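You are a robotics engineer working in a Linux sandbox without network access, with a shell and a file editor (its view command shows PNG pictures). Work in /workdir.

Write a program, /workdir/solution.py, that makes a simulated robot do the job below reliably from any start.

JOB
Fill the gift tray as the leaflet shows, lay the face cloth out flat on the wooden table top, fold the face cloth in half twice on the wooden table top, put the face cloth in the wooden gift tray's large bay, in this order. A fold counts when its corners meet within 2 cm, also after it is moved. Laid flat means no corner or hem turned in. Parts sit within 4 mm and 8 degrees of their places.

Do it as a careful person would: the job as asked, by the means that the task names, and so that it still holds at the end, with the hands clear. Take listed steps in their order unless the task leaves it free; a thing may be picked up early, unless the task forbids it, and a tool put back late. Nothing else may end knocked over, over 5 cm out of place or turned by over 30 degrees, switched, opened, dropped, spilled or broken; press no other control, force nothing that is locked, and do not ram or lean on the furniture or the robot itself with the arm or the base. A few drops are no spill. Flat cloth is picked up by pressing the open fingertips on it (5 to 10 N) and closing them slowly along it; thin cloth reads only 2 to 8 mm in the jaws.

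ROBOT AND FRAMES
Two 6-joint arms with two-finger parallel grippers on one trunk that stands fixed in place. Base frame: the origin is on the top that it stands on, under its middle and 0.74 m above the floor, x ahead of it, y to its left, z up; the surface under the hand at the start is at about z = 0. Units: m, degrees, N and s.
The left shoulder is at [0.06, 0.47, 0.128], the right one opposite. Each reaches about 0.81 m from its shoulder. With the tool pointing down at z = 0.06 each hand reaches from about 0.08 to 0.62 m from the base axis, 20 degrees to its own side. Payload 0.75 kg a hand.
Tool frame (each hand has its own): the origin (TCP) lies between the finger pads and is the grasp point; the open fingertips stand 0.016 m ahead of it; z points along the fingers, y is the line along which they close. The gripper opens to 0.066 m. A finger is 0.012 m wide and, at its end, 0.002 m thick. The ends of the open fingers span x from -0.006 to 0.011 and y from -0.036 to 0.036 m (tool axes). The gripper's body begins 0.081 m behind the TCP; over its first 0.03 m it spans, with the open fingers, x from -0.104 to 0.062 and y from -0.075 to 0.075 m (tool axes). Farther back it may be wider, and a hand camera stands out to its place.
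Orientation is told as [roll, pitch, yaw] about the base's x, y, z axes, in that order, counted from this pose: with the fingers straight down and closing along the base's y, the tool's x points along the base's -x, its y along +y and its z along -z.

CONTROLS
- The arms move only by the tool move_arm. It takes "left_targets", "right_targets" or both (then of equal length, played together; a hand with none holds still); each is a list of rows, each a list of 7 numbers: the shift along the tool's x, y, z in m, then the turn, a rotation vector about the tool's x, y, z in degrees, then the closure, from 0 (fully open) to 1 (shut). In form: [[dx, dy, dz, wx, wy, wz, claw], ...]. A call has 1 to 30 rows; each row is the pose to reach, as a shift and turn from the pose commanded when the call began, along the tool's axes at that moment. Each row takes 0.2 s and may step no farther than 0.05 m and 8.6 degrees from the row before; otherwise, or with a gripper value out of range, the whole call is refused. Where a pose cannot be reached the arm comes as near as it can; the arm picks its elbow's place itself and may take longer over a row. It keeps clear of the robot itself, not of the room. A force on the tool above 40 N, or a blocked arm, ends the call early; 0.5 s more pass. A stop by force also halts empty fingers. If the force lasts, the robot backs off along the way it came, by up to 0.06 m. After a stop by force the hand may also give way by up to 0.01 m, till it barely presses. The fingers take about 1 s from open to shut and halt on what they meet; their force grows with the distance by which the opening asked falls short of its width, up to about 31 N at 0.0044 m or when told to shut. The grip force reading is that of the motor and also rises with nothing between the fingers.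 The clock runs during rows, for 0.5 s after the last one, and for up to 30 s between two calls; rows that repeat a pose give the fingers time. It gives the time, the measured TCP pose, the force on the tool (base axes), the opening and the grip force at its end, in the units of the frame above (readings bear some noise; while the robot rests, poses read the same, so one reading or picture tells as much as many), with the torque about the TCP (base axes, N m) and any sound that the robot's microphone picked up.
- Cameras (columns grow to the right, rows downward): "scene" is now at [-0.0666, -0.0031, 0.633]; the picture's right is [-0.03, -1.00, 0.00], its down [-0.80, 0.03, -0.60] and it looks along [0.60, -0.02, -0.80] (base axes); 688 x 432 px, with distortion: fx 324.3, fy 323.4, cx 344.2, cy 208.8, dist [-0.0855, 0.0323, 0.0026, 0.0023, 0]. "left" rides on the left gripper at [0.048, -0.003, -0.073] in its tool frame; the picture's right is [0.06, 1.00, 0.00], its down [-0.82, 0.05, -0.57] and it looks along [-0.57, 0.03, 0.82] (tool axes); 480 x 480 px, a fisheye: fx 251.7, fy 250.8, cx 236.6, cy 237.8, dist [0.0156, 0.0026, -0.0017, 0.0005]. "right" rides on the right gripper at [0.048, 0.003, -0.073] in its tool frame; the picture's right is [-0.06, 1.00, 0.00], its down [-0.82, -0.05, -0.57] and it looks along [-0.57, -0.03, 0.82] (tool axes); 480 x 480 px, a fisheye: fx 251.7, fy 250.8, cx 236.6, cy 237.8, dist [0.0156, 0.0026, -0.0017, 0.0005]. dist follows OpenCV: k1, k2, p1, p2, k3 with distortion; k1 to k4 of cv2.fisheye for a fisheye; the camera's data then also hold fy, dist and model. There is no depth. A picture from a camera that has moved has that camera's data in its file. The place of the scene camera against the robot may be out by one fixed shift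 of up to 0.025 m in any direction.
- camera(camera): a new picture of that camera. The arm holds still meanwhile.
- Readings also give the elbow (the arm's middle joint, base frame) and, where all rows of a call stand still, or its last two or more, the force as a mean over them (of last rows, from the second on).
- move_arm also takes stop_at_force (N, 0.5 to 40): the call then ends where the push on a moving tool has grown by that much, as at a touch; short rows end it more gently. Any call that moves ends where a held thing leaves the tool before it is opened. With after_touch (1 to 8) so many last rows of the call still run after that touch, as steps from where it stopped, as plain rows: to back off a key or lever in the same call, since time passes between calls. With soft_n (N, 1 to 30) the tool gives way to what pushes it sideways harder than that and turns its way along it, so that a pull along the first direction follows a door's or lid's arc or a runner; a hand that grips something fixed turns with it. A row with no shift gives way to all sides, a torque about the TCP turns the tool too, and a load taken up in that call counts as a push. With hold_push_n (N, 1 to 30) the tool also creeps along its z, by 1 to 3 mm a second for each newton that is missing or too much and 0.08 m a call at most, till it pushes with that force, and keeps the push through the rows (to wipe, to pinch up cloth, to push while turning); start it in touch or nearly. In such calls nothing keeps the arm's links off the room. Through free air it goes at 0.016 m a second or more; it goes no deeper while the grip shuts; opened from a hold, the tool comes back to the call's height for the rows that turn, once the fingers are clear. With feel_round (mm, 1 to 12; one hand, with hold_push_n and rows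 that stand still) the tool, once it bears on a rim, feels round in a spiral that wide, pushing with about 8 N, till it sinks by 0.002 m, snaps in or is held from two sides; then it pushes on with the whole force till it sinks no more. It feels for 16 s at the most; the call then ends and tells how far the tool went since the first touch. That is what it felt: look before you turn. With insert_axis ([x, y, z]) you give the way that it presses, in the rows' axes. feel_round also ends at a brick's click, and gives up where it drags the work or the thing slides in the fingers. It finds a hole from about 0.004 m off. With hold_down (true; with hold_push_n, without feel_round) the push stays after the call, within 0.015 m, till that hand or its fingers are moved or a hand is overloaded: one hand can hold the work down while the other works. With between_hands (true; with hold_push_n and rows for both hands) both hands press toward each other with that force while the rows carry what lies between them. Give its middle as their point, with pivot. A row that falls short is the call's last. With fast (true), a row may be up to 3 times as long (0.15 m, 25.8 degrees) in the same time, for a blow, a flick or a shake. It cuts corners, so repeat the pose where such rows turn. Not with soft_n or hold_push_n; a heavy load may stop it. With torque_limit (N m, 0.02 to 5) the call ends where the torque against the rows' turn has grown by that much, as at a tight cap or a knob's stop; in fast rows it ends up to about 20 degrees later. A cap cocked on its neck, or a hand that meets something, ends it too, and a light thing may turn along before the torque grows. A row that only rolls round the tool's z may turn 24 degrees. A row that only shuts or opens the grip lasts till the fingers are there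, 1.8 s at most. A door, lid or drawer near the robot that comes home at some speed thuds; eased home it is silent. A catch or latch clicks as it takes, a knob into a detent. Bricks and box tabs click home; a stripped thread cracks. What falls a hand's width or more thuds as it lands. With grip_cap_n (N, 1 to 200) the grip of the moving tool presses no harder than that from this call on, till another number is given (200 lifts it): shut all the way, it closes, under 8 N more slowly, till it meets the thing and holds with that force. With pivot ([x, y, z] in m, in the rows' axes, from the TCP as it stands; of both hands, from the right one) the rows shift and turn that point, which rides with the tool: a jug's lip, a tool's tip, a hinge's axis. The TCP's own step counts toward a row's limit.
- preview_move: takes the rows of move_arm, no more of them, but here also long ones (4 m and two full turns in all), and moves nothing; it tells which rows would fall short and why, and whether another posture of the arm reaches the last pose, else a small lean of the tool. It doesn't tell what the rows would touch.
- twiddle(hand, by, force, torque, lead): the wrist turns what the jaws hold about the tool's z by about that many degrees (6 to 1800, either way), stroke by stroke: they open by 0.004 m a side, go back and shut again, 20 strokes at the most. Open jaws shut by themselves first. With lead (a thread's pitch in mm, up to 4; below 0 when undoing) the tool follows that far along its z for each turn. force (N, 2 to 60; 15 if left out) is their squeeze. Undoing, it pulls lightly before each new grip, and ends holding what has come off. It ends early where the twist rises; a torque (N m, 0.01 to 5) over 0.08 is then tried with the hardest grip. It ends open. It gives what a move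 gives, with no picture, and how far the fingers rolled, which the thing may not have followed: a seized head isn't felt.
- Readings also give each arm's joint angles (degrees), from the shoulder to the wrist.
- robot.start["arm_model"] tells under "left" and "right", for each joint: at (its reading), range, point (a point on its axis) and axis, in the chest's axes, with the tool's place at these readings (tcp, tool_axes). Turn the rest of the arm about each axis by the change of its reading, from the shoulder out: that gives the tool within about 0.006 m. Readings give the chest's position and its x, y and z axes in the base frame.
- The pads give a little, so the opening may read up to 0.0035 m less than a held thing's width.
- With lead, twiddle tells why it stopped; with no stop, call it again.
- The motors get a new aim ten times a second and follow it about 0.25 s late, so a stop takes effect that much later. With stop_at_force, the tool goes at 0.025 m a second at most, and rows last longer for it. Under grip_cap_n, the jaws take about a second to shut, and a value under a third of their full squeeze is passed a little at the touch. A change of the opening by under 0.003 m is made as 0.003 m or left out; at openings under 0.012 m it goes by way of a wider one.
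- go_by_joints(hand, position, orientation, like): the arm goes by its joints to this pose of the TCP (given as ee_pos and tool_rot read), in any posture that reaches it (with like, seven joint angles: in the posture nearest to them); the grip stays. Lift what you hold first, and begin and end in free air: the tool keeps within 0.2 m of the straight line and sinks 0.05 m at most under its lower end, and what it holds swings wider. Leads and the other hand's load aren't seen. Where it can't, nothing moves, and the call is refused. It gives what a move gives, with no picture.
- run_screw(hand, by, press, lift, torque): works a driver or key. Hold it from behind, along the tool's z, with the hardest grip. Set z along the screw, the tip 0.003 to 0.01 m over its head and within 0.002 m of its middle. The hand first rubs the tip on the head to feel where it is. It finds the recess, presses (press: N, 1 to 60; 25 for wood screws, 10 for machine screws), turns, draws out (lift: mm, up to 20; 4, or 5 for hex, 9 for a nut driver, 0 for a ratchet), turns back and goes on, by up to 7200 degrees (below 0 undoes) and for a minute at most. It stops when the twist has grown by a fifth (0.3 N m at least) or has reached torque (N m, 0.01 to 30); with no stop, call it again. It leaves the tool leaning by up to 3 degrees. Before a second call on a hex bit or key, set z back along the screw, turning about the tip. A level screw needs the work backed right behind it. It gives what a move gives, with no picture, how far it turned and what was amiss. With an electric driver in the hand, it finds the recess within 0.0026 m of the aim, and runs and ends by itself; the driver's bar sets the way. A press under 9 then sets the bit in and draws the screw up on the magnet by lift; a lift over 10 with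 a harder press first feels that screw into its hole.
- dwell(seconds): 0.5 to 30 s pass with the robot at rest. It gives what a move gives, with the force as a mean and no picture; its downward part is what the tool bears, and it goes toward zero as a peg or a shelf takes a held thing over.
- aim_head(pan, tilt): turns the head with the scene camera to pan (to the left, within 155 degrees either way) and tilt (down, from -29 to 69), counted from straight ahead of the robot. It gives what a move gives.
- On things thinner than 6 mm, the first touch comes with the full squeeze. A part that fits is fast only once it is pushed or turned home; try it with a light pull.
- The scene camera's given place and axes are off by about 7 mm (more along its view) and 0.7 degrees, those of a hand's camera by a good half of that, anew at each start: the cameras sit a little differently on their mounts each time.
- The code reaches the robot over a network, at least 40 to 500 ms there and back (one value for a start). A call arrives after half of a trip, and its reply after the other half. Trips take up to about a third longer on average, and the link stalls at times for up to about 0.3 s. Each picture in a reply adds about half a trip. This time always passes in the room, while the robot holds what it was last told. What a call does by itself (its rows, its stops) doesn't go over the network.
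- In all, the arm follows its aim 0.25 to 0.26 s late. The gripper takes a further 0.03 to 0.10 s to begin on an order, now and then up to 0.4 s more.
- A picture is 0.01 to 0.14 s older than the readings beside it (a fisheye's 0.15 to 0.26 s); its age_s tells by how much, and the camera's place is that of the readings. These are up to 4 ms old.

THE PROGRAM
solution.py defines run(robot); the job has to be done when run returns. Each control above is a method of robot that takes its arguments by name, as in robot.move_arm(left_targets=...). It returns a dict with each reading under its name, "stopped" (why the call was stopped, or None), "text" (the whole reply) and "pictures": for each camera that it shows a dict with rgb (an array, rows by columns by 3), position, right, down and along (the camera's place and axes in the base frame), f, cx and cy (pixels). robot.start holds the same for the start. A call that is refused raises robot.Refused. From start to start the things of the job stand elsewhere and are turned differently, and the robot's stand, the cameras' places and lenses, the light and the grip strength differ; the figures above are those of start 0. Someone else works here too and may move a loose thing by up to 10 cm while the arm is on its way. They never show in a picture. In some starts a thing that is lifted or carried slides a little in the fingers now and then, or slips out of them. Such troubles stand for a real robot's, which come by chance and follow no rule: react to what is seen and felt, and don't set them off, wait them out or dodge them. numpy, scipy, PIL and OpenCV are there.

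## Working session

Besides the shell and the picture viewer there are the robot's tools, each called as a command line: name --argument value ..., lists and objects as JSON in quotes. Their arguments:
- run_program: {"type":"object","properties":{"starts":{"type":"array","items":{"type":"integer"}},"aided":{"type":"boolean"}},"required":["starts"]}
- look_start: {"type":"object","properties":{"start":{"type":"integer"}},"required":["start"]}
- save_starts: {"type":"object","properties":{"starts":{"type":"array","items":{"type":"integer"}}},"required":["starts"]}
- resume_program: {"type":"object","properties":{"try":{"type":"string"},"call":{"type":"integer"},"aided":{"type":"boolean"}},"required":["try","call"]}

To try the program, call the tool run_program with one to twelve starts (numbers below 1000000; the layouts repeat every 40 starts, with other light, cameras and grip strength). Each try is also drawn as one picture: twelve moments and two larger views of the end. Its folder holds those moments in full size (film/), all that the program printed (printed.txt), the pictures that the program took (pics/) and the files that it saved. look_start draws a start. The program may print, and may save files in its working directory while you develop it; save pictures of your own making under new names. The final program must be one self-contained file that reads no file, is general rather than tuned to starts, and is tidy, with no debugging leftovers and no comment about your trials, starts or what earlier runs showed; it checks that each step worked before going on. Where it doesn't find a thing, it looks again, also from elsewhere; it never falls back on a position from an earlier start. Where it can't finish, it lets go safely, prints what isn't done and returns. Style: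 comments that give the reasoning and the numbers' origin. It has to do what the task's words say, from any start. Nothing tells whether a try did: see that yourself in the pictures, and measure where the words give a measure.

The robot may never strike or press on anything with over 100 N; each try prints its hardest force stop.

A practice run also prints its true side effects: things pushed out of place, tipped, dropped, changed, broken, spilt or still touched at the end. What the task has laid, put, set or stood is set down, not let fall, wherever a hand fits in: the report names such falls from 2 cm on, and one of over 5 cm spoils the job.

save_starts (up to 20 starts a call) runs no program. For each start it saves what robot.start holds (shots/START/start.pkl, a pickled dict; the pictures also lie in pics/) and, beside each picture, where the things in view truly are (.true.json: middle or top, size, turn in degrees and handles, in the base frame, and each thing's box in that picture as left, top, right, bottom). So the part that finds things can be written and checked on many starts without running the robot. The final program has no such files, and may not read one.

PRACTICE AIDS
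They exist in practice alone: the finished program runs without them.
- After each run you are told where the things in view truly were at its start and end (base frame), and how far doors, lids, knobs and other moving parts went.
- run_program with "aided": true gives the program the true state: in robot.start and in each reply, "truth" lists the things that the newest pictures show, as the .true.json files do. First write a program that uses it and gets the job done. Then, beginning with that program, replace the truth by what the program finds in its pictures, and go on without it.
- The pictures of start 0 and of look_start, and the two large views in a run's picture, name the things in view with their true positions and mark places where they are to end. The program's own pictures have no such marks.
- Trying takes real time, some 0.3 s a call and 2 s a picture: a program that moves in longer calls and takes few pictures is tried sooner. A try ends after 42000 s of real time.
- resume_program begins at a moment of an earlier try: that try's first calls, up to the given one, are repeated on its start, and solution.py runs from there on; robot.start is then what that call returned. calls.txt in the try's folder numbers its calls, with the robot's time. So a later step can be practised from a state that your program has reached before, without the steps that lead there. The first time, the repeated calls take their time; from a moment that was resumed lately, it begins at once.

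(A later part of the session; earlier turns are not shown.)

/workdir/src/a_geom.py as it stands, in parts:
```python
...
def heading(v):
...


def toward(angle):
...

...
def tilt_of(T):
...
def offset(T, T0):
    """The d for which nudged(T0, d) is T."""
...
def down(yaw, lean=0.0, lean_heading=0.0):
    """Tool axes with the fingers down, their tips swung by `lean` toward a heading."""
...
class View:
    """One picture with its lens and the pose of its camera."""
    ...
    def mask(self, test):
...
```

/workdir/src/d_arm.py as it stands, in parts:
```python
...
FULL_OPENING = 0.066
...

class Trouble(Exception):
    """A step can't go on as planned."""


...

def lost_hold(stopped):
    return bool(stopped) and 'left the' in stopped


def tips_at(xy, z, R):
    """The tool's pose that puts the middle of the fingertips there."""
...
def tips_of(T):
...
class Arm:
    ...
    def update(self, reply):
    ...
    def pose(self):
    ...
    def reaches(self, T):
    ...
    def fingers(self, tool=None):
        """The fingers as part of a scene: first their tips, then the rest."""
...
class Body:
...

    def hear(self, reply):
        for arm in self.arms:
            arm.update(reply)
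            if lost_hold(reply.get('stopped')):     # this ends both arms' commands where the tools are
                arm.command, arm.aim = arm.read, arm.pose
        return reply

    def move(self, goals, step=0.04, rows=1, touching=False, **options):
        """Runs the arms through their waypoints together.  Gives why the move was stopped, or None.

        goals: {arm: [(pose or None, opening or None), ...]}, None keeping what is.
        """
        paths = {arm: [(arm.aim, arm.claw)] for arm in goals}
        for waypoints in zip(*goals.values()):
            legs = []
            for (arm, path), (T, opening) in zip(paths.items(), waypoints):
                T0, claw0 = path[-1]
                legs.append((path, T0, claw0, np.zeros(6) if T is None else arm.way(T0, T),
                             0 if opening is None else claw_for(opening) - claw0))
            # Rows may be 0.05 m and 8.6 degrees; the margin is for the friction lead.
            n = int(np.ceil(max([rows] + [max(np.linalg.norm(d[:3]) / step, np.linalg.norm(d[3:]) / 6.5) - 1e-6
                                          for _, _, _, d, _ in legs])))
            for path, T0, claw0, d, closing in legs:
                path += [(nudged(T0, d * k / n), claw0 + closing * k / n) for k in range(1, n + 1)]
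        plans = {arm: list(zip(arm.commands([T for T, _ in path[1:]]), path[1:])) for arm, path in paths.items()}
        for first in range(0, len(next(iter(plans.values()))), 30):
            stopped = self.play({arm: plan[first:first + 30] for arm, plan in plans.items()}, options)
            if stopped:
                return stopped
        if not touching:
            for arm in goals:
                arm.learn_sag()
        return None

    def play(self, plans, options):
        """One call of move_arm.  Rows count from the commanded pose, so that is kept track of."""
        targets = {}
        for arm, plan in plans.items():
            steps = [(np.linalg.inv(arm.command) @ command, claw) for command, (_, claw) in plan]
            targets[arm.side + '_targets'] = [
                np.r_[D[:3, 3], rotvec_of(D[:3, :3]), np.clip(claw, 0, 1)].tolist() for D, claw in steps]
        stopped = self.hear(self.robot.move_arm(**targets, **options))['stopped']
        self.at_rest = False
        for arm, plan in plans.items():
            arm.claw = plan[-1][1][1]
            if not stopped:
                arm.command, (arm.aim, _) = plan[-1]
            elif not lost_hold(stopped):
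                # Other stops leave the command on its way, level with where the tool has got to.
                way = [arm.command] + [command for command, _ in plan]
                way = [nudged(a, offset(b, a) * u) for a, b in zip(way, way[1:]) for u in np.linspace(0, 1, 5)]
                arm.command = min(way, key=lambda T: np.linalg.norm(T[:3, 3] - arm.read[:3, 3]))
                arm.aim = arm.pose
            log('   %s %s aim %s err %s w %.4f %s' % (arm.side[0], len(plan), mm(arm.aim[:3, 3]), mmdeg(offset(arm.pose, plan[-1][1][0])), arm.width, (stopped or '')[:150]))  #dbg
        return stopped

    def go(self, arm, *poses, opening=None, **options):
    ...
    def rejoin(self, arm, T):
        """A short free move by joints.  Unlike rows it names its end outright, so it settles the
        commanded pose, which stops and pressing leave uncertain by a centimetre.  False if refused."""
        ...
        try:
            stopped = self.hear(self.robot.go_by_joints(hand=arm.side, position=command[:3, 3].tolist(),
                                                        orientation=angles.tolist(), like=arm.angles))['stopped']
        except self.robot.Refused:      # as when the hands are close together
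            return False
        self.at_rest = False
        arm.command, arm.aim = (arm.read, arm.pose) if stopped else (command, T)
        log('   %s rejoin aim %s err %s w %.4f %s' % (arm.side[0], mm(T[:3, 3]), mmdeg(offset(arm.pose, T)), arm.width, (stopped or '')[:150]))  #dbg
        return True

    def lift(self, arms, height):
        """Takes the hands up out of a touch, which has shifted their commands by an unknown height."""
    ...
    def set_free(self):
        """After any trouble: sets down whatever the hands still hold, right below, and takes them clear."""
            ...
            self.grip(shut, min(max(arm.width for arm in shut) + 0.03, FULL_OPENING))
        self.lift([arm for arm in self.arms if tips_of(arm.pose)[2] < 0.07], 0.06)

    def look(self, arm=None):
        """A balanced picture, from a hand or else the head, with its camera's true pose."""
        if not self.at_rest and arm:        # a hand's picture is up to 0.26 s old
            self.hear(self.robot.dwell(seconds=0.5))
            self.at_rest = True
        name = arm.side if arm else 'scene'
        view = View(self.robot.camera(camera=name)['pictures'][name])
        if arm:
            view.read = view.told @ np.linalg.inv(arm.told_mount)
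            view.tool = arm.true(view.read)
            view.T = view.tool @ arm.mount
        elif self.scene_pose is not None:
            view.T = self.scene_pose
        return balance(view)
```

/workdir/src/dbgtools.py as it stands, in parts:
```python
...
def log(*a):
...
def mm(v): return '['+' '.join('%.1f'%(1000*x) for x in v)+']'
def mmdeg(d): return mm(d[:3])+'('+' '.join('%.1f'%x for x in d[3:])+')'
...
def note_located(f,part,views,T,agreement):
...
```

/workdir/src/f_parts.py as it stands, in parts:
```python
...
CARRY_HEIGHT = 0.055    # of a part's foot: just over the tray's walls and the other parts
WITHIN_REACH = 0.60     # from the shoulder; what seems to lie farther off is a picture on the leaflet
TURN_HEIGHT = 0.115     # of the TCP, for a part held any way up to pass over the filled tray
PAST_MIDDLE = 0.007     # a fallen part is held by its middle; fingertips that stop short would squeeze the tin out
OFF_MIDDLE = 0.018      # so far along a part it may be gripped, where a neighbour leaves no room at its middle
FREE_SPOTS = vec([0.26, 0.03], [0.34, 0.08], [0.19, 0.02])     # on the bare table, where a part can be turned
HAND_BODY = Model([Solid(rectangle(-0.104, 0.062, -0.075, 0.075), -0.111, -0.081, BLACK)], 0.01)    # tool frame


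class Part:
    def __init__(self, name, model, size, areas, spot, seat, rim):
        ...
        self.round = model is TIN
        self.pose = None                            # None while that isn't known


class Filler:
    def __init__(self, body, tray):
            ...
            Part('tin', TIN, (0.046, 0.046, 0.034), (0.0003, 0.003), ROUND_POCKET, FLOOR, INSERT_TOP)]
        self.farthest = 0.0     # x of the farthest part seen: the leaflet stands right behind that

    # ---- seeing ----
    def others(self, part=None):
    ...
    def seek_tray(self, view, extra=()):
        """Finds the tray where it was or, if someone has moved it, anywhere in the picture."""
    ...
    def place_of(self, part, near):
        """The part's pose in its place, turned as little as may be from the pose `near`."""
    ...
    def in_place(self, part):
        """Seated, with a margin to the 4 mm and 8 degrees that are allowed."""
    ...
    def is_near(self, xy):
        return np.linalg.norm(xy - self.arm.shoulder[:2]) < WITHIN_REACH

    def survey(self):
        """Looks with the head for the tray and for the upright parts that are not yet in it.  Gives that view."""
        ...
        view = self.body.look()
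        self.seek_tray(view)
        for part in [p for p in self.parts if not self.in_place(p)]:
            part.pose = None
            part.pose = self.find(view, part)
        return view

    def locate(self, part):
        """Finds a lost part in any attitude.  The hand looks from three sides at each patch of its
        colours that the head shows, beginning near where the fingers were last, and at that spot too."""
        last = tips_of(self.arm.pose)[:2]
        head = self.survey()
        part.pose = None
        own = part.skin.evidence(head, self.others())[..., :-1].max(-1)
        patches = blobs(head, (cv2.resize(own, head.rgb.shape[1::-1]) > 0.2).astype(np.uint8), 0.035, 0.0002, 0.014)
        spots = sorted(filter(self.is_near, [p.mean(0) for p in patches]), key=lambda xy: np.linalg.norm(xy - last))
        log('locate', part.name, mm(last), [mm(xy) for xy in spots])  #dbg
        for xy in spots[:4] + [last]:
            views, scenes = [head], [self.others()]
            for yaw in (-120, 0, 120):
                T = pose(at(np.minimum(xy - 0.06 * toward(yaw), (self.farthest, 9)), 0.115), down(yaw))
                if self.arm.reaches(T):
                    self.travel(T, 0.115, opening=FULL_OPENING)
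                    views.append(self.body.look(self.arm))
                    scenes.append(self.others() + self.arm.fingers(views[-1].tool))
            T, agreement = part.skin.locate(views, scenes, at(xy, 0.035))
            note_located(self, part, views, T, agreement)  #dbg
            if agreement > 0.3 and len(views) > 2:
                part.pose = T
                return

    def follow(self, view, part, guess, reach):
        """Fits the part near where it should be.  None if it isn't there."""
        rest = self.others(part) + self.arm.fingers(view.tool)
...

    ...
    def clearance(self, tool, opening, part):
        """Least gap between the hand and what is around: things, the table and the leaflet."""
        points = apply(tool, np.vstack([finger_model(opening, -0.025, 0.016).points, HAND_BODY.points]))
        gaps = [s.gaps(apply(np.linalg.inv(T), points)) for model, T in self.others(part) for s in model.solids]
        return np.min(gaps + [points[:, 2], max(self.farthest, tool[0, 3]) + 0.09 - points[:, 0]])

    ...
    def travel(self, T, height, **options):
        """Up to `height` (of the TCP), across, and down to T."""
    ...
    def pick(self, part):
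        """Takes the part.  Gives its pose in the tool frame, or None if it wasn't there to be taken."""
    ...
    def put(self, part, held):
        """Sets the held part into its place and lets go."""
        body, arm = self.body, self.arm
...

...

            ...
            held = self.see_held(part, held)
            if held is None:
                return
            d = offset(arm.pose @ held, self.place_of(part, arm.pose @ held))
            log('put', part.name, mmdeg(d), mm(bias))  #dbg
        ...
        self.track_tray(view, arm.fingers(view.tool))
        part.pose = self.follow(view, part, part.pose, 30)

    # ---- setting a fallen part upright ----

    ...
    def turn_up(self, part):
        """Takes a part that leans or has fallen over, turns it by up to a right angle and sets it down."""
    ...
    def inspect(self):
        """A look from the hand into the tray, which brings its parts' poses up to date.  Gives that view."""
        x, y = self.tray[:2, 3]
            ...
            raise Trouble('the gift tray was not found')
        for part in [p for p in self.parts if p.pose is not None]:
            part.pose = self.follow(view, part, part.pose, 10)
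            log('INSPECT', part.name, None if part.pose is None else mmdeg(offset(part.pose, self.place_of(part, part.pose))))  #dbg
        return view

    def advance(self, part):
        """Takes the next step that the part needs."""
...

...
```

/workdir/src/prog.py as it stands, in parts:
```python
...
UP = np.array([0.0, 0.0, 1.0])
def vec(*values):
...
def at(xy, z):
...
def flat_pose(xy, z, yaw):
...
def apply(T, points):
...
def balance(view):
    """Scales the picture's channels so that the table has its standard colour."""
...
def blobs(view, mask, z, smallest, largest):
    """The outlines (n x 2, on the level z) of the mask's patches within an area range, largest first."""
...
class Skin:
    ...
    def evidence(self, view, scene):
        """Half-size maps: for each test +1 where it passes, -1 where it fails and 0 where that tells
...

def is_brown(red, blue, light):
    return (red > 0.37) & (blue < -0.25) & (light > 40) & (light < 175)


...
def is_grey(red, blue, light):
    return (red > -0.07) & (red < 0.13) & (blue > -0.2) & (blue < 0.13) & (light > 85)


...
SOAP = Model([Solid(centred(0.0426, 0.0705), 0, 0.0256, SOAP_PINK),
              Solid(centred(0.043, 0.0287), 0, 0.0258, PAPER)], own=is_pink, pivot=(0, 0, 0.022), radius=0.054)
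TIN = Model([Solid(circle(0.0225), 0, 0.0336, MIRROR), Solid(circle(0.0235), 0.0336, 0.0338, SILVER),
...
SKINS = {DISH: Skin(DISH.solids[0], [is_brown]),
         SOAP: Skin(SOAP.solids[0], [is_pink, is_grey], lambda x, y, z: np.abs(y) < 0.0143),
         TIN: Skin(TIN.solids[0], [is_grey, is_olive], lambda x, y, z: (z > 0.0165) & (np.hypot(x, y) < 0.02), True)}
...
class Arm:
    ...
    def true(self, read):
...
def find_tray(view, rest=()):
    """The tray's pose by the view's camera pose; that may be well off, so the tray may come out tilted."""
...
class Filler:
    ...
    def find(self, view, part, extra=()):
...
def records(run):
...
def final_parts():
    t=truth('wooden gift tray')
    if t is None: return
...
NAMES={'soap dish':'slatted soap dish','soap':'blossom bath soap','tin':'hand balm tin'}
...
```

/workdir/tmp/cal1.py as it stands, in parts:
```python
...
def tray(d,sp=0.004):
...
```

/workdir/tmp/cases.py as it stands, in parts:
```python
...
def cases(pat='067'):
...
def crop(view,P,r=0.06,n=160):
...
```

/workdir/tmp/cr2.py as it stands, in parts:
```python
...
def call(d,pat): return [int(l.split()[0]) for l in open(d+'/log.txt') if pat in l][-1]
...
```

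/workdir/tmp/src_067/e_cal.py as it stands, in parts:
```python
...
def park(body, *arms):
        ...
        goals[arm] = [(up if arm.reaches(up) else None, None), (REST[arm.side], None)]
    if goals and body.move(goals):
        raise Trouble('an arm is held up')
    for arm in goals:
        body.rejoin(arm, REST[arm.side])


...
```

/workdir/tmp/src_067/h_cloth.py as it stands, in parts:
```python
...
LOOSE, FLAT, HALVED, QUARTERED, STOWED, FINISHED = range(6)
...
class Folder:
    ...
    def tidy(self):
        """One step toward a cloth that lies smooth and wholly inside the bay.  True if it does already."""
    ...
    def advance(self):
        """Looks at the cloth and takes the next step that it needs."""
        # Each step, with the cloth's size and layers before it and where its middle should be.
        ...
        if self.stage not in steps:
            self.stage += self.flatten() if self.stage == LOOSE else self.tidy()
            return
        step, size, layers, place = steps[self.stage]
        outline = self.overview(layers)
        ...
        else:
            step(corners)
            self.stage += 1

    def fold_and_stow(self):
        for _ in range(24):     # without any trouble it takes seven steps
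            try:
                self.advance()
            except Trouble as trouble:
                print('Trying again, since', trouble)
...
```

```bash
cd /workdir && grep -m1 -B16 -A6 TROUBLE runs/068_start1/log.txt | cut -c1-230; echo; grep -m1 -B14 -A3 TROUBLE runs/068_start6/log.txt | cut -c1-200; echo; tail -14 runs/068_start33/log.txt | cut -c1-200
```

```text
 97 143.0    l 9 aim [43.0 -28.3 115.0] err [17.3 113.5 -21.8](-5.4 -0.1 122.4) w 0.0655 
 99 144.1     print 0.121 facing 0.78 clear 1.00
 99 144.1     print 0.121 facing 0.78 clear 1.00
 99 144.1     print 0.098 facing 0.88 clear 1.00
 99 144.1 LOCATED soap 0.13 4 [-22.0 43.8 86.4] tilt 85 /19 err [-420.3 -346.6 42.4]
100 150.2    l 21 aim [26.7 12.3 115.0] err [33.6 72.9 -21.8](-2.1 -3.9 2.4) w 0.0655 
103 152.4    l 21 aim [-63.3 -39.6 115.0] err [123.6 124.9 -21.8](2.8 -4.5 -117.5) w 0.0655 
106 154.9    l 30 aim [7.2 -80.4 115.0] err [50.1 165.8 -22.0](-4.2 -2.0 72.3) w 0.0655 
107 155.7    l 9 aim [26.7 -91.6 115.0] err [30.6 177.1 -22.0](-5.3 0.1 124.2) w 0.0655 
109 156.8     print 0.061 facing 0.16 clear 1.00
109 156.8     print 0.062 facing 0.16 clear 1.00
109 156.8     print 0.094 facing 0.15 clear 0.95
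109 156.8 LOCATED soap 0.37 4 [-86.3 -0.3 -20.8] tilt 125 /19 err [-484.6 -390.7 -64.8]
109 156.8 plan turn soap cost 4.09+32.16 tilt 125 tool tilt 35 w 0.026 end lean 4 [0.26 0.03]
110 163.0    l 30 aim [-80.3 -1.0 115.0] err [138.1 86.5 -21.9](-0.3 -10.6 -49.2) w 0.0500 
111 165.4    l 9 aim [-80.3 -1.0 39.3] err [139.0 65.9 -12.7](-2.9 -9.8 -50.3) w 0.0418 
111 165.4 TROUBLE an arm is held up
112 166.3    l rejoin aim [58.6 64.9 86.6] err [-29.7 5.0 -30.4](3.8 1.5 1.9) w 0.0419 
113 171.1    l 21 aim [310.0 600.0 240.0] err [14.2 -19.2 -25.3](-3.2 0.5 0.1) w 0.0419 
114 172.0    l rejoin aim [310.0 600.0 240.0] err [4.0 0.9 -4.6](-0.5 0.3 0.2) w 0.0419 
115 172.0    seek tray 0.65 [-0.0 -0.0 0.0](0.0 0.0 -0.0)
115 172.0 find soap 0.42 [642.8 413.6 5.1]
115 172.0 find tin 0.80 [519.5 246.7 2.7]

 82 128.7 find soap 0.92 [499.7 445.5 2.0]
 82 128.7 find tin 0.73 [513.1 379.2 3.2]
 82 128.7 locate soap dish [403.2 432.2] ['[495.9 868.9]']
 83 132.0    l 11 aim [371.7 722.8 173.8] err [-64.3 -146.1 58.8](-0.1 0.5 -0.9) w 0.0660 stopped in row 7 (left hand): the force on the tool passed its limit at 56 N (the readings are from after the 
 86 135.5    l 21 aim [419.1 721.4 159.3] err [-94.6 -95.5 44.3](-0.7 -0.3 -89.5) w 0.0660 stopped in row 8 (left hand): the force on the tool passed its limit at 40 N (the readings are from after the
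 88 136.7 LOCATED soap dish 0.13 3 [502.6 933.3 -11.3] tilt 61 /13 err [80.1 226.3 -160.3]
 89 146.9    l 26 aim [433.2 484.2 115.0] err [33.1 -19.1 5.3](-0.2 -0.8 4.3) w 0.0660 
 92 153.1    l 21 aim [343.2 432.2 115.0] err [30.5 -12.8 2.6](-0.1 -2.2 4.0) w 0.0660 
 95 159.3    l 21 aim [433.2 380.2 115.0] err [32.7 0.1 5.4](-0.5 -0.8 4.5) w 0.0660 
 97 160.4     print 0.115 facing 0.65 clear 0.03
 97 160.4     print 0.062 facing 0.64 clear 0.04
 97 160.4 LOCATED soap dish 0.44 4 [455.7 442.5 -25.4] tilt 51 /13 err [-23.9 53.5 -134.4]
 97 160.4 plan turn soap dish cost 3.26+40.60 tilt 51 tool tilt 43 w 0.032 end lean 23 [0.26 0.03]
 98 170.2    l 17 aim [450.9 448.3 53.7] err [19.8 -1.8 9.8](4.0 -0.8 5.7) w 0.0475 
 98 170.2 TROUBLE an arm is held up
 99 171.6    l rejoin aim [470.7 446.5 123.6] err [-23.1 9.1 -11.8](-2.2 2.9 0.6) w 0.0476 
100 175.5    l 16 aim [310.0 600.0 240.0] err [-27.2 -11.9 -7.4](-4.9 2.2 -0.1) w 0.0477 
101 176.4    l rejoin aim [310.0 600.0 240.0] err [-1.7 1.9 3.4](0.3 -0.2 -0.2) w 0.0477 

194 441.9 LOCATED soap dish -0.08 4 [-89.0 -44.9 -14.0] tilt 96 /0 err [-280.8 -60.2 -30.0]
195 449.5    l 30 aim [259.9 451.5 218.4] err [-194.7 -431.5 -126.1](1.0 -4.7 -81.3) w 0.0660 
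196 451.8    l 8 aim [310.0 600.0 240.0] err [-88.7 -604.5 -108.5](-1.7 -4.9 -82.6) w 0.0660 
197 454.8    l rejoin aim [310.0 600.0 240.0] err [-24.7 -9.7 -4.6](-4.5 1.4 -0.3) w 0.0660 
198 454.8    seek tray 0.74 [0.0 0.0 0.0](-0.0 -0.0 0.0)
198 454.8 find soap dish 0.00 None
198 454.8 find soap 0.90 [480.4 336.1 3.1]
198 454.8 find tin 0.79 [478.2 242.3 0.8]
198 454.8 locate soap dish [68.3 21.5] []
199 460.9    l 21 aim [98.3 73.5 115.0] err [7.4 29.8 -0.8](4.0 3.2 0.8) w 0.0660 
202 465.5    l 21 aim [8.3 21.5 115.0] err [45.5 28.2 0.1](0.7 0.4 -62.9) w 0.0660 
205 468.1    l 30 aim [78.8 -19.2 115.0] err [-25.0 68.8 0.1](0.3 -0.9 125.2) w 0.0660 
206 469.1    l 9 aim [98.3 -30.4 115.0] err [-44.9 80.2 0.2](0.2 -1.1 175.6) w 0.0660 
208 470.3 LOCATED soap dish -0.54 4 [-18.3 -42.3 -18.9] tilt 85 /0 err [-210.1 -57.6 -34.9]
```

```bash
cd /workdir && grep -E "DROP|LOCATED|locate|plan turn|part (grasped|down)|TROUBLE|RESULT|stopped" runs/068_start33/log.txt | head -14 | cut -c1-170; grep -E "LOCATED|locate" runs/068_start1/log.txt | head -3 | cut -c1-170; grep -h INSPECT runs/066_*/log.txt runs/068_*/log.txt | cut -c19- | sort | awk '{printf "%s; ",$0}' | sed 's/soap dish/d/g; s/soap/s/g; s/tin/t/g'; python3 -c "
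import cv2,glob,numpy as np
fs=['shots/6/pics/000_scene.png','shots/33/pics/000_scene.png',sorted(glob.glob('runs/068_start33/pics/*scene*.png'))[-1],sorted(glob.glob('runs/068_start6/film/*'))[-1]]
im=[cv2.resize(cv2.imread(f),(688,432),interpolation=cv2.INTER_AREA) for f in fs]
cv2.imwrite('tmp/m.png',np.vstack([np.hstack(im[:2]),np.hstack(im[2:])]))"
```

```text
 52  78.1 DROP soap dish
 52  78.1 RESULT soap dish None
 55  81.9 locate soap dish [413.1 340.6] ['[398.2 329.5]', '[398.5 379.6]']
 64 102.7 LOCATED soap dish 0.42 4 [392.7 355.7 36.1] tilt 25 /25 err [-0.6 1.6 1.1]
 64 102.7 plan turn soap dish cost 0.19+0.01 tilt 25 tool tilt 21 w 0.0555 end lean -4 [0.19 0.02]
 68 119.2    part grasped middle in tool [-0.6 -0.3 -5.9] tilt 25 [0.002, 0.067]
 76 132.6    part down middle in tool [-2.0 -0.0 -5.7] tilt 6 [0.0, 0.037]
 84 144.8 locate soap dish [190.2 15.1] []
 90 158.9 LOCATED soap dish -0.08 3 [192.4 9.1 2.4] tilt 94 /0 err [0.7 -6.2 -13.6]
 93 168.8 locate soap dish [127.6 15.0] ['[144.5 2.2]']
103 193.8 LOCATED soap dish 0.02 4 [187.2 18.0 2.6] tilt 92 /0 err [-4.5 2.7 -13.4]
113 222.8 LOCATED soap dish -0.02 4 [189.5 19.4 -0.7] tilt 88 /0 err [-2.3 4.1 -16.7]
117 239.4 locate soap dish [158.1 -39.6] ['[144.3 2.2]']
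127 264.3 LOCATED soap dish -0.07 4 [189.3 18.4 4.3] tilt 92 /0 err [-2.4 3.0 -11.7]
 79 104.3 locate soap [411.7 390.8] ['[414.2 410.6]', '[13.0 23.7]', '[-3.3 -39.6]', '[-60.6 -10.9]', '[-57.2 -62.6]']
 88 123.7 LOCATED soap 0.25 4 [398.0 389.9 43.3] tilt 22 /19 err [-0.3 -0.5 -0.7]
 99 144.1 LOCATED soap 0.13 4 [-22.0 43.8 86.4] tilt 85 /19 err [-420.3 -346.6 42.4]
s [-0.3 -1.3 0.4](-0.5 -2.4 -0.3); s [0.1 0.3 1.6](-0.8 -1.9 0.1); s [0.3 -0.4 -1.2](0.6 -1.9 -0.3); s [0.3 0.1 0.0](-0.5 -2.8 1.1); s [0.4 -1.5 -0.9](-1.2 -1.3 0.2); s [0.6 -2.1 -0.0](-1.2 -1.9 -0.1); s [1.0 -0.5 -0.6](-0.8 -2.8 -0.3); s [1.0 -1.7 0.5](-0.3 -2.1 -0.0); s [1.1 -2.0 0.1](-0.9 -1.1 0.1); s [1.3 -1.4 0.0](-0.6 -1.3 0.6); s [1.3 -2.0 0.5](-0.3 -1.6 0.1); s [1.6 0.2 -1.0](-0.1 -1.2 0.2); s [1.8 -1.8 -0.6](-0.6 -1.5 -0.5); s [3.5 -2.4 -1.5](-1.2 -2.5 -0.3); d [-0.4 0.7 0.6](-0.8 -0.2 0.4); d [-0.5 0.6 0.3](-0.2 -0.6 0.5); d [-0.5 1.2 3.1](5.4 -0.8 2.7); d [-0.7 1.1 0.6](0.6 -0.3 0.3); d [-0.9 -0.1 0.3](0.2 -0.3 0.4); d [-1.0 0.0 0.0](0.6 -0.5 0.3); d [-1.2 0.7 0.9](-0.3 -0.5 0.1); d [-1.2 1.0 0.7](0.2 -0.8 0.2); d [-1.3 1.2 0.4](-0.0 -0.4 0.2); d [-1.4 1.3 0.6](0.1 -0.1 0.2); d [-1.6 1.6 0.8](0.8 -0.0 0.1); d [0.1 0.1 1.1](-0.2 -0.5 0.7); d [0.2 -0.1 0.8](0.1 -0.2 -0.0); d [0.8 0.6 0.3](0.2 -1.0 0.3); t [-0.3 -0.3 -0.1](-0.1 0.3 0.0); t [-0.3 -0.3 -0.2](-0.0 0.4 0.0); t [-0.5 -0.1 -0.3](-0.1 -0.0 -0.0); t [-0.7 -0.9 -1.1](-0.5 0.4 0.0); t [-0.8 -0.2 -0.9](0.0 0.4 0.0); t [0.0 0.5 -0.2](-0.1 0.4 0.0); t [0.0 0.6 -0.2](0.0 0.2 0.0); t [0.1 -0.2 -0.2](0.0 -0.0 -0.0); t [0.2 -0.7 -1.0](-0.2 0.3 0.0); t [0.2 -0.9 -1.2](-0.3 0.3 0.0); t [0.3 -1.8 -1.3](-0.3 0.0 -0.0); t [0.4 -0.2 0.1](0.0 -0.2 -0.0); t [0.6 -0.1 0.2](0.4 0.3 0.0); t [0.7 -0.3 -0.3](0.0 0.0 0.0); 
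```

View /workdir/tmp/m.png

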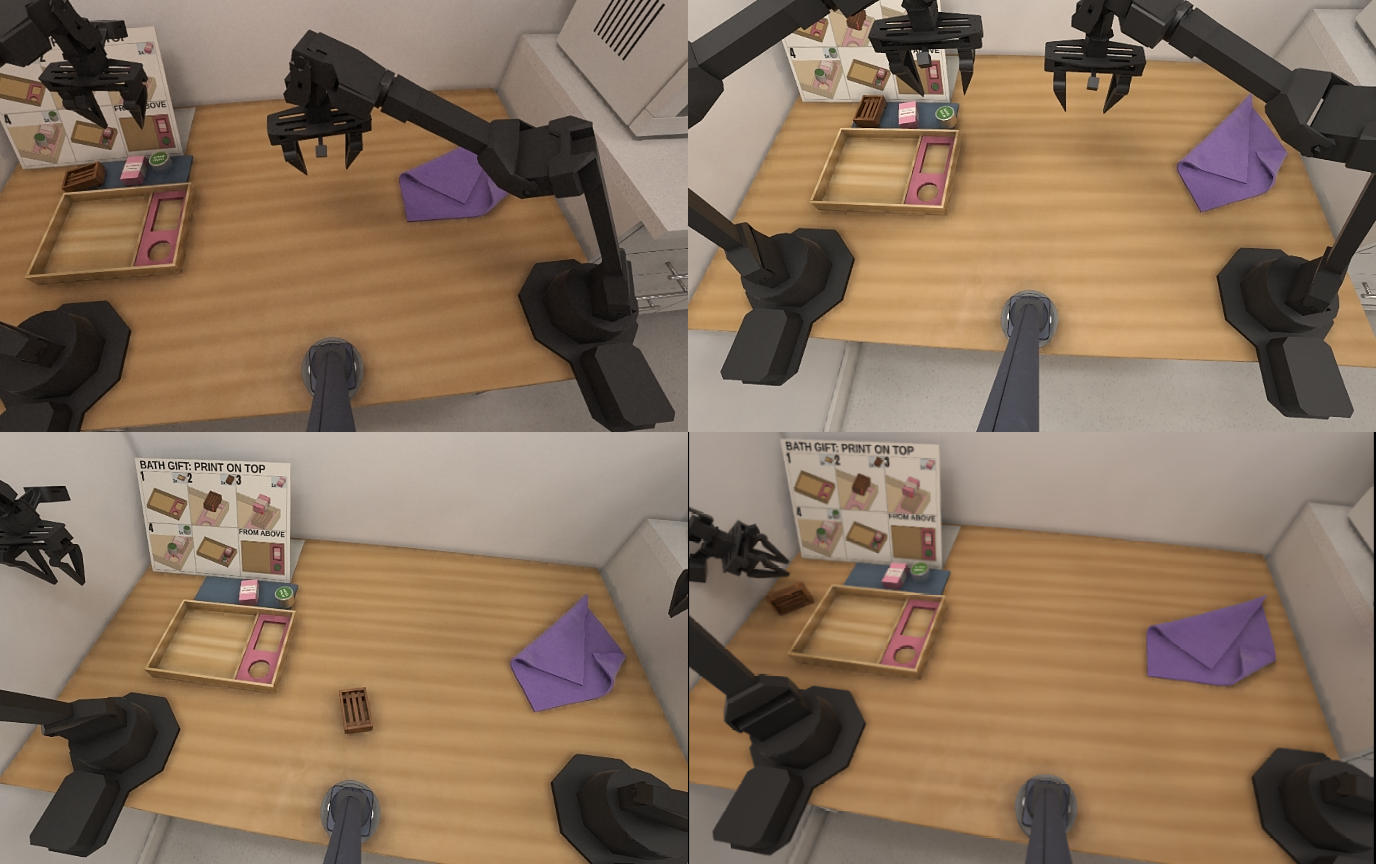

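```bash
cd /workdir/tmp && cat > t1.py <<'EOF'
from loc import *
def brown2(red,blue,light): return (red>0.2)&(red>-0.8*blue+0.02)&(blue<-0.45*red)&(light>40)&(light<185)
def paper(red,blue,light): return (red>-0.07)&(red<0.17)&(blue>-0.27)&(blue<0.13)&(light>85)
def views(run,lo,hi):
    R=records(run); out=[]
    for n,k,r in R[lo:hi+1]:
        if n=='camera': out.append(balance(View(r['pictures'][k['camera']])))
    return out
S=[(views('068_start33',82,90),[.191,.014,.016]),(views('068_start1',77,88),[.397,.389,.044]),(views('068_start31',112,123),[.26,.03,.013]),(views('068_start13',108,119),[.385,.38,.05])]
C=cases()
S+=[(C[k]['views'],C[k]['truth']['centre']) for k in (2,18,7,0)]
rows=[]
for vs,c in S:
    ims=[];raw=[]
    for v in vs[:3]:
        raw.append(crop(v,c,0.08,130))
        rgb=v.rgb; m=np.dstack([v.mask(paper),v.mask(brown2),v.mask(is_pink)]).astype(np.float32)*255
        v.rgb=0.5*m+0.5*rgb.mean(-1,keepdims=True); ims.append(crop(v,c,0.08,130))
    rows.append(np.hstack(raw+ims))
cv2.imwrite('m.png',np.hstack([np.vstack(rows[i*4:(i+1)*4]) for i in range(2)]))
EOF
python3 t1.py
```

```text
(no output)
```

View /workdir/tmp/m.png

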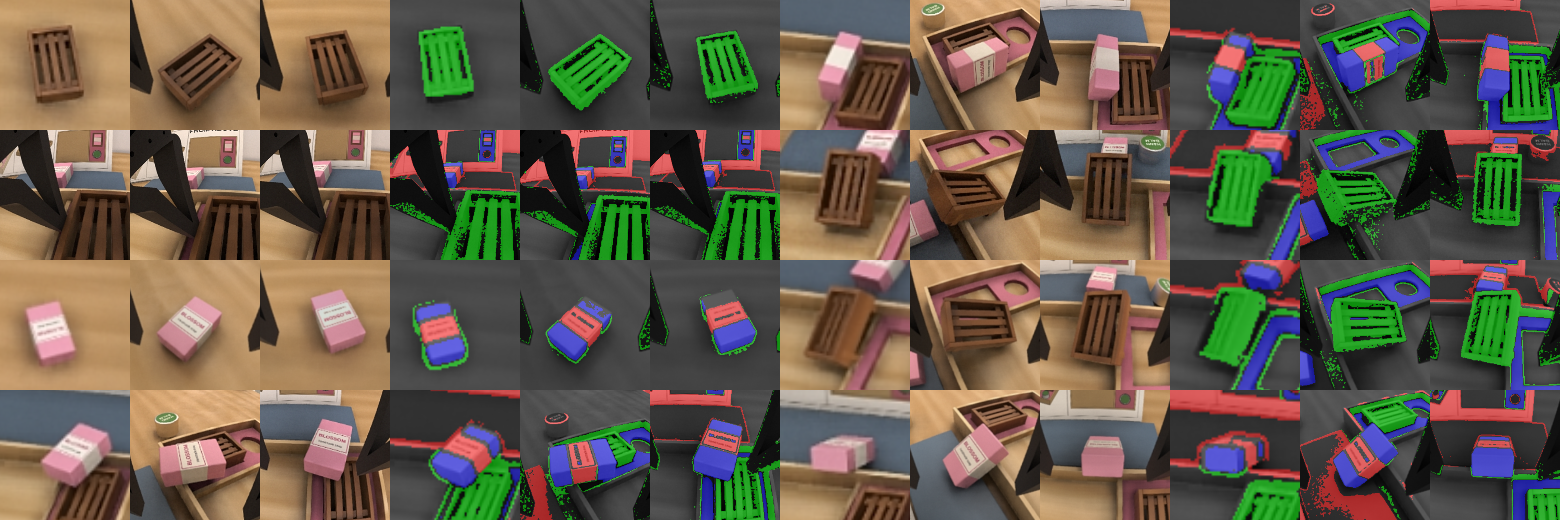

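```bash
cd /workdir && python3 - <<'EOF'
p='src/c_things.py'; s=open(p).read()
s=s.replace('''def is_brown(red, blue, light):
    return (red > 0.37) & (blue < -0.25) & (light > 40) & (light < 175)
''','''def is_rose(red, blue, light):      # the soap, also where a sheen makes it pale
    return (red > 0.2) & (blue > -0.12) & (blue < red - 0.05) & (light > 80)


def is_band(red, blue, light):      # the soap's paper band with its red print
    return is_rose(red, blue, light) | (red < 0.2) & (blue > -0.27) & (blue < red + 0.06) & (light > 80)


def is_brown(red, blue, light):     # redder than the table, or as pale with sheen but less yellow
    return (red > np.clip(0.02 - 0.85 * blue, 0.22, 0.37)) & (blue < -0.2) & (light > 40) & (light < 170)


def is_wood(red, blue, light):
    return (red > 0.1) & (red < 0.4) & (blue < -0.22) & (light > 75)
''')
s=s.replace("(blue > -0.2) & (blue < 0.13) & (light > 85)","(blue > -0.2) & (blue < red + 0.08) & (light > 85)")
s=s.replace("[is_pink, is_grey], lambda","[is_rose, is_band], lambda")
s=s.replace('''PAPER)], own=is_pink,''','''PAPER)], own=is_rose,''')
open(p,'w').write(s)
EOF
python3 build.py dev; cd tmp; cat > t3.py <<'EOF'
from cases import *
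import prog,json
prog.log=lambda *a:None
class B: pass
for k in range(int(sys.argv[1]),40,2):
    st=pickle.load(open('/workdir/shots/%d/start.pkl'%k,'rb')); v=balance(View(st['pictures']['scene']))
    tr={t['name']:t for t in json.load(open(glob.glob('/workdir/shots/%d/pics/*scene.true.json'%k)[0]))}
    T=find_tray(v); t=tr['wooden gift tray']; Tt=flat_pose(t['centre'],0,t['yaw']); v.T=Tt@np.linalg.inv(T)@v.T
    b=B(); b.left=Arm('left',st); f=Filler(b,Tt); o=''
    for p in f.parts:
        p.pose=f.find(v,p); e=None if p.pose is None else np.linalg.norm((apply(p.pose,UP*p.height/2)-tr[NAMES[p.name]]['centre'])[:2])
        o+=' None' if e is None else ' %.0f'%(e*1000)
    print(k,o,end=' |',flush=True)
EOF
(python3 t3.py 0 > o0.txt 2>&1 &) ; python3 t3.py 1; sleep 3; cat o0.txt; echo; python3 loc.py | grep -E "^ [0-9]+ [012] share" | cut -c1-60 | paste - - 
```

```text
Traceback (most recent call last):
  File "/workdir/tmp/t3.py", line 7, in <module>
    tr={t['name']:t for t in json.load(open(glob.glob('/workdir/shots/%d/pics/*scene.true.json'%k)[0]))}
        ~^^^^^^^^
TypeError: string indices must be integers, not 'str'

 0 1 share 0.80 [1.1 0.6 1.1] tilt 34/34 5.5s	 1 2 share 0.78 [-0.1 -2.3 -0.6] tilt 178/180 3.5s
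 2 1 share 0.55 [1.7 1.0 0.0] tilt 77/77 5.1s	 3 2 share 0.74 [1.4 0.1 1.2] tilt 88/88 3.0s
 4 2 share 0.73 [-0.7 1.1 1.6] tilt 91/88 3.3s	 5 0 share 0.84 [0.8 1.3 1.4] tilt 24/21 5.4s
 6 2 share 0.57 [-3.5 0.1 2.5] tilt 101/88 2.6s	 7 0 share 0.87 [-1.0 0.8 2.0] tilt 36/29 5.2s
 8 1 share 0.81 [0.8 0.8 2.8] tilt 170/180 4.8s	 9 2 share 0.71 [0.1 0.2 1.6] tilt 93/88 3.3s
 10 0 share 0.73 [-1.6 99.7 -111.1] tilt 50/50 6.0s	 11 1 share 0.85 [0.4 0.1 2.7] tilt 176/180 5.1s
 12 2 share 0.79 [0.3 -1.2 3.9] tilt 94/88 3.1s	 13 1 share 0.82 [3.3 0.6 3.8] tilt 175/180 5.2s
 14 2 share 0.73 [2.5 -0.8 3.3] tilt 94/88 3.1s	 15 1 share 0.78 [0.9 -0.6 2.8] tilt 36/37 5.2s
 16 2 share 0.82 [-0.7 -0.3 -1.6] tilt 177/180 3.2s	 17 2 share 0.76 [0.1 -0.7 -1.5] tilt 179/180 3.3s
 18 0 share 0.80 [0.5 0.8 0.9] tilt 33/28 5.8s	 19 2 share 0.72 [-2.0 -0.4 2.1] tilt 90/88 3.1s
 20 2 share 0.76 [-1.9 1.6 1.5] tilt 78/69 3.2s	 21 1 share 0.81 [0.7 -0.2 2.2] tilt 180/180 5.1s
 22 2 share 0.70 [1.1 1.3 0.9] tilt 33/33 3.2s	Traceback (most recent call last):
  File "/workdir/tmp/t3.py", line 7, in <module>
    tr={t['name']:t for t in json.load(open(glob.glob('/workdir/shots/%d/pics/*scene.true.json'%k)[0]))}
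        ~^^^^^^^^
TypeError: string indices must be integers, not 'str'
```

```bash
cd /workdir/tmp && python3 - <<'EOF'
from cases import *
seen=set()
for run in ('068_start6','068_start33','068_start1','067_start30'):
    for n,k,r in records(run):
        s=r.get('stopped')
        if s and s[35:70] not in seen: seen.add(s[35:70]); print(run,n,s,'\n')
R=records('068_start1_'[:-1]+'/..') if 0 else None
import pickle
f=open('/workdir/runs/068_start1/rec.pkl','rb'); R=[pickle.load(f) for _ in range(101)]
print(R[100][2]['text'][:900])
EOF
head -c 300 ../shots/1/pics/000_scene.true.json
```

```text
068_start6 move_arm stopped in row 13 (left hand): the force on the tool changed by as much as was asked; the commanded pose now lies on the row's line, as far along as the tool got 

068_start6 move_arm stopped in row 2 (left hand): the force on the tool changed by as much as was asked; the commanded pose now lies on the row's line, as far along as the tool got 

068_start6 move_arm stopped in row 7 (left hand): the force on the tool passed its limit at 56 N (the readings are from after the stop); the commanded pose is now the measured one 

068_start6 move_arm stopped in row 14 (left hand): the force on the tool passed its limit at 40 N (the readings are from after the stop); the commanded pose is now the measured one 

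068_start33 go_by_joints stopped (left hand): the force on the tool passed its limit at 48 N (the readings are from after the stop) (hand on the robot's body); the commanded pose is now the measured one 

time: 150.2
left_ee_pos: [0.0581, 0.0868, 0.0935]
left_tool_rot: [3.5, -0.1, -116.5]
left_force: [0.4, -9.8, 0.1]
left_wrist_torque: [0.25, 0.18, 0.2]
left_grip_width: 0.0655
left_finger_force: 0.0
left_joint angles: [91.9, 8.6, 0.0, 105.6, -3.5, 64.3, -23.1]
left_elbow: [0.056, 0.3659, 0.416]
left hand out of reach, approached as far as the arm can: row 1 (row 1: the arm would meet the robot's body; short by 0.009 m and 6.0 degrees)
right_ee_pos: [0.3296, -0.5203, 0.2615]
right_tool_rot: [0.0, -0.2, 0.1]
right_force: [-1.1, 0.2, -0.9]
right_wrist_torque: [-0.05, 0.04, -0.01]
right_grip_width: 0.0661
right_finger_force: 0.1
right_joint angles: [-10.6, -15.9, 0.0, 100.5, 0.0, 95.3, -10.8]
right_elbow: [0.0351, -0.4649, 0.433]
left joints allow a turn about the tool's z of: [0.0, -200.0]
chest position: [0.0, 0.0, 0.128]
chest axes: [[1.0, 0.0, 0.0], [0.0, 1.0, 0.0], [0.0, 0.0, 1.0]]
head 
{"time_s": 0.0, "things": [{"name": "wooden gift tray", "centre": [0.316, 0.44, 0.018], "size": [0.3, 0.21, 0.036], "yaw": -90.0, "tilt": 0, "foot_top_z": [0.0, 0.036], "box": [32, 197, 206, 295]}, {"name": "slatted soap dish", "centre": [0.486, 0.535, 0.024], "size": [0.056, 0.086, 0.032], "yaw": -
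```

```bash
cd /workdir && python3 - <<'EOF'
p='src/d_arm.py'; s=open(p).read()
s=s.replace('''def lost_hold(stopped):
    return bool(stopped) and 'left the' in stopped


''','')
s=s.replace('''class Trouble(Exception):''','''TOUCH, SLIP = 'touch', 'slip'       # the stops of a move that are to be expected


class Trouble(Exception):''').replace('''tool frame


TOUCH''','''tool frame
TOUCH''')
a=s.index("    def hear(self, reply):"); b=s.index("    def move(self, goals")
s=s[:a]+'''    def call(self, control, **arguments):
        """Runs a control and takes in its readings.  Gives TOUCH or SLIP if it was stopped by one."""
        reply = getattr(self.robot, control)(**arguments)
        self.at_rest = control == 'dwell'
        why = reply.get('stopped') or 'out of reach' * ('out of reach' in reply['text'])
        for arm in self.arms:
            arm.update(reply)
        if not why or 'as was asked' in why:
            return TOUCH if why else None
        log('  STOP', why[:120])  #dbg
        for arm in self.arms:       # any other stop ends the commands where the tools are
            arm.command, arm.aim = arm.read, arm.pose
        if 'left the' not in why:
            raise Trouble('an arm is held up')
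        return SLIP

'''+s[b:]
s=s.replace('''        stopped = self.hear(self.robot.move_arm(**targets, **options))['stopped']
        self.at_rest = False
        for arm, plan in plans.items():
            arm.claw = plan[-1][1][1]
            if not stopped:
                arm.command, (arm.aim, _) = plan[-1]
            elif not lost_hold(stopped):
                # Other stops leave''','''            arm.claw = steps[-1][1]
        stopped = self.call('move_arm', **targets, **options)
        for arm, plan in plans.items():
            if not stopped:
                arm.command, (arm.aim, _) = plan[-1]
            elif stopped == TOUCH:
                # A touch leaves''')
s=s.replace('''        stopped = self.hear(self.robot.move_arm(**targets, **options))['stopped']
        self.at_rest = False
        return stopped
''','''        return self.call('move_arm', **targets, **options)
''')
s=s.replace('''            stopped = self.hear(self.robot.go_by_joints(hand=arm.side, position=command[:3, 3].tolist(),
                                                        orientation=angles.tolist(), like=arm.angles))['stopped']
        except self.robot.Refused:      # as when the hands are close together
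            return False
        self.at_rest = False
        arm.command, arm.aim = (arm.read, arm.pose) if stopped else (command, T)
''','''            stopped = self.call('go_by_joints', hand=arm.side, position=command[:3, 3].tolist(),
                                orientation=angles.tolist(), like=arm.angles)
        except self.robot.Refused:      # as when the hands are close together
            return False
        if not stopped:
            arm.command, arm.aim = command, T
''')
s=s.replace('''            self.hear(self.robot.dwell(seconds=0.5))
            self.at_rest = True
''','''            self.call('dwell', seconds=0.5)
''')
s=s.replace('''        self.lift([arm for arm in self.arms if tips_of(arm.pose)[2] < 0.07], 0.06)
''','''        self.lift([arm for arm in self.arms if tips_of(arm.pose)[2] < 0.07], 0.06)
        self.lift([arm for arm in self.arms if np.linalg.norm(offset(arm.pose, arm.aim)[:3]) > 0.01], 0.01)

    def persist(self, step, tries):
        """Repeats a step till it tells that the work is done.  After trouble it lets go safely and goes on."""
        troubled = False
        for _ in range(tries):
            try:
                if troubled:
                    self.set_free()
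                troubled = False
                if step():
                    return True
            except (Trouble, self.robot.Refused) as trouble:
                print('Trying again, since', trouble)
                log('TROUBLE', trouble)  #dbg
                troubled = True
        return False
''')
open(p,'w').write(s)

p='src/e_cal.py'; s=open(p).read()
s=s.replace('''    if goals and body.move(goals):
        raise Trouble('an arm is held up')
''','''    if goals:
        body.move(goals)
''')
open(p,'w').write(s)

p='src/h_cloth.py'; s=open(p).read()
a=s.index("    def fold_and_stow(self):")
s=s[:a]+'''    def fold_and_stow(self):
        if not self.body.persist(self.advance, 24):     # without any trouble it takes seven steps
            raise Trouble('the face cloth is not ' + ('laid out flat', 'folded', 'folded twice', 'in the bay',
                                                     'lying neatly in the bay')[self.stage])
'''
s=s.replace('''        """Looks at the cloth and takes the next step that it needs."""''','''        """Looks at the cloth and takes the next step that it needs.  True once it needs none."""''')
s=s.replace('''else self.tidy()
            return
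''','''else self.tidy()
            return self.stage == FINISHED
''')
s=s.replace('''            step(corners)
            self.stage += 1
''','''            step(corners)
            self.stage += 1
        return False
''')
open(p,'w').write(s)

p='src/f_parts.py'; s=open(p).read()
a=s.index("    def advance(self, part):")
s=s[:a]+'''    def handle(self, part):
        """Brings a part whose pose is known one step on: upright, or else into its place."""
        placed = None
        try:
            if tilt_of(part.pose) > 20:
                self.turn_up(part)
            else:
                held = self.pick(part)
                placed = None if held is None else self.put(part, held)
                log('RESULT', part.name, None if placed is None else mmdeg(offset(placed, self.place_of(part, placed))))  #dbg
        finally:
            part.pose, part.last_touched = placed, tips_of(self.arm.pose)[:2]

    def advance(self):
        """Takes the next step that the first missing part needs.  True once none is missing."""
        for part in [p for p in self.parts if not self.in_place(p)][:1]:
            if part.pose is None:
                self.locate(part)
            self.handle(part)
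            if all(map(self.in_place, self.parts)):
                self.inspect()
        return all(map(self.in_place, self.parts))

    def fill(self):
        if not self.body.persist(self.advance, 16):     # without any trouble it takes three steps
            raise Trouble('not in its place: the ' + ', the '.join(p.name for p in self.parts if not self.in_place(p)))
'''
s=s.replace('''        self.pose = None                            # None while that isn't known
''','''        self.pose = self.last_touched = None        # None while not known
''')
s=s.replace('''        """Sets the held part into its place and lets go."""''','''        """Sets the held part into its place and lets go.  Gives its pose then, or None if it got lost."""''')
s=s.replace('''            if held is None:
                return
            d = offset(arm.pose @ held''','''            if held is None:
                return None
            d = offset(arm.pose @ held''')
s=s.replace('''        part.pose = self.follow(view, part, part.pose, 30)

    # ---- setting''','''        return self.follow(view, part, part.pose, 30)

    # ---- setting''')
s=s.replace('''        """A look from the hand into the tray, which brings its parts' poses up to date.  Gives that view."""''','''        """A look from the hand into the tray, to see whether its parts are still in place.  Gives that view."""''')
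s=s.replace('''        for part in [p for p in self.parts if p.pose is not None]:
            part.pose = self.follow(view, part, part.pose, 10)
            log('INSPECT', part.name, None if part.pose is None else mmdeg(offset(part.pose, self.place_of(part, part.pose))))  #dbg
''','''        for part in (self.tin, self.soap, self.dish):
            if self.in_place(part) and not (part is self.dish and self.in_place(self.soap)):    # the soap hides the dish
                seen = self.follow(view, part, part.pose, 10)
                log('INSPECT', part.name, None if seen is None else mmdeg(offset(seen, self.place_of(part, seen))))  #dbg
                # From up here it is seen to some 2 mm and 3 degrees only.
                if seen is None or np.linalg.norm(offset(seen, part.pose) / np.repeat((0.004, 7), 3)) > 1:
                    part.pose = seen
''')
s=s.replace('''        self.farthest = 0.0     # x of the farthest part seen: the leaflet stands right behind that
''','''        self.farthest = tray[0, 3] + 0.1    # x of the farthest thing seen: the leaflet stands right behind that
        self.wall = np.inf                  # y of the table's left edge
''')
s=s.replace('''        return np.linalg.norm(xy - self.arm.shoulder[:2]) < WITHIN_REACH
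''','''        """Whether that is on the table before the arm; what seems to lie beyond is a picture on the leaflet."""
        return xy[0] > 0.13 and xy[1] < self.wall and np.linalg.norm(xy - self.arm.shoulder[:2]) < 0.58
''')
s=s.replace('''WITHIN_REACH = 0.60     # from the shoulder; what seems to lie farther off is a picture on the leaflet
''','')
s=s.replace('''        self.seek_tray(view)
        for part in [p for p in self.parts if not self.in_place(p)]:
            part.pose = None
''','''        self.seek_tray(view)
        for table in blobs(view, view.mask(is_wood), 0, 0.3, 9)[:1]:
            self.wall = table[np.abs(table[:, 0] - self.tray[0, 3]) < 0.15, 1].max()
        log('wall %.3f' % self.wall)  #dbg
        for part in [p for p in self.parts if not self.in_place(p)]:
            part.pose = None
''')
a=s.index("    def locate(self, part):"); b=s.index("    def follow(self")
s=s[:a]+'''    def locate(self, part):
        """Finds a lost part in any attitude.  The hand looks from three sides at each patch of its
        colours that the head shows, beginning near where it was touched last, and at that spot too."""
        head = self.survey()
        part.pose = None
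        last = self.tray[:2, 3] if part.last_touched is None else part.last_touched
        own = cv2.resize(part.skin.evidence(head, self.others())[..., :-1].max(-1), head.rgb.shape[1::-1])
        spots = [patch.mean(0) for patch in blobs(head, (own > 0.2).astype(np.uint8), 0.035, 0.0002, 0.014)]
        log('locate', part.name, mm(last), [mm(xy) for xy in filter(self.is_near, spots)])  #dbg
        for xy in sorted(filter(self.is_near, spots), key=lambda xy: np.linalg.norm(xy - last))[:4] + [last]:
            views, scenes = [head], [self.others()]
            for yaw in heading(xy - self.arm.shoulder[:2]) + vec(-110, 0, 110):
                # The hand's body stands out by up to 0.13 m: that keeps it off the trunk and the wall.
                station = np.clip(xy - 0.06 * toward(yaw), (0.19, -1), (self.farthest, self.wall - 0.14))
                if self.arm.reaches(pose(at(station, TURN_HEIGHT), down(yaw))):
                    self.travel(pose(at(station, TURN_HEIGHT), down(yaw)), TURN_HEIGHT, opening=FULL_OPENING)
                    views.append(self.body.look(self.arm))
                    scenes.append(self.others() + self.arm.fingers(views[-1].tool))
            T, agreement = part.skin.locate(views, scenes, at(xy, 0.035))
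            note_located(self, part, views, T, agreement)  #dbg
            if agreement > 0.35 and len(views) > 2 and apply(T, part.skin.middle)[2] > 0.008:
                part.pose = T
                return
        raise Trouble('the %s was not found' % part.name)

'''+s[b:]
s=s.replace('''        """Least gap between the hand and what is around: things, the table and the leaflet."""''','''        """Least gap between the hand and what is around: things, the table, the wall and the leaflet."""''')
s=s.replace('''[points[:, 2], max(self.farthest, tool[0, 3]) + 0.09 - points[:, 0]])''','''[z, self.wall - y, max(self.farthest, tool[0, 3]) + 0.09 - x])''')
s=s.replace('''        return np.min(gaps + [z,''','''        x, y, z = points.T
        return np.min(gaps + [z,''')
s=s.replace("vec([0.26, 0.03], [0.34, 0.08], [0.19, 0.02])","vec([0.26, 0.03], [0.26, -0.02], [0.34, 0.08])")
open(p,'w').write(s)
EOF
grep -n "hear\|lost_hold" src/[a-z]_*.py src/dbgtools.py; python3 build.py dev tmp/main_drop2.py; cd tmp; sed -i "s/for t in json.load(\(.*\))}/for t in json.load(\1)['things']}/" t3.py; sed -i "s/^    print(k,o,/    w=[tb[np.abs(tb[:,0]-.31)<.15,1].max() for tb in blobs(v,v.mask(is_wood),0,.3,9)[:1]]; o+=' w%.0f'%(1000*(w[0]-tr['wooden table top']['top'][1]-.7)) if w else ' w-'\n    print(k,o,/" t3.py; (python3 t3.py 0 > o0.txt 2>&1 &) ; python3 t3.py 1; sleep 3; cat o0.txt
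```

```text
1  5 16 2 w-30 |3  5 14 9 w-30 |5  2 14 9 w-54 |7  3 14 3 w-31 |9  1 6 6 w-31 |11  10 14 3 w-29 |13  9 12 5 w-31 |15  7 12 4 w-31 |17  7 14 3 w-31 |19  5 14 1 w-84 |21  2 10 9 w-31 |23  5 14 5 w-105 |25  6 10 7 w-32 |27  3 9 1 w-30 |29  3 14 9 w-29 |31  16 12 6 w-31 |33  6 8 12 w-33 |35  8 15 7 w-39 |37  6 15 8 w-31 |39  8 14 6 w-30 |0  6 10 8 w-32 |2  14 10 4 w-32 |4  4 13 2 w-45 |6  2 11 8 w-37 |8  4 13 4 w-31 |10  2 13 10 w-30 |12  8 9 2 w-88 |14  6 11 6 w-30 |16  12 14 9 w-52 |18  14 15 11 w-30 |20  5 14 6 w-32 |22  3 14 0 w-103 |24  7 9 6 w-29 |26  5 9 4 w-32 |28  4 15 9 w-29 |30  4 13 9 w-29 |32  4 13 3 w-78 |34  7 15 9 w-35 |36  5 13 6 w-30 |38  1 8 6 w-31 |
```

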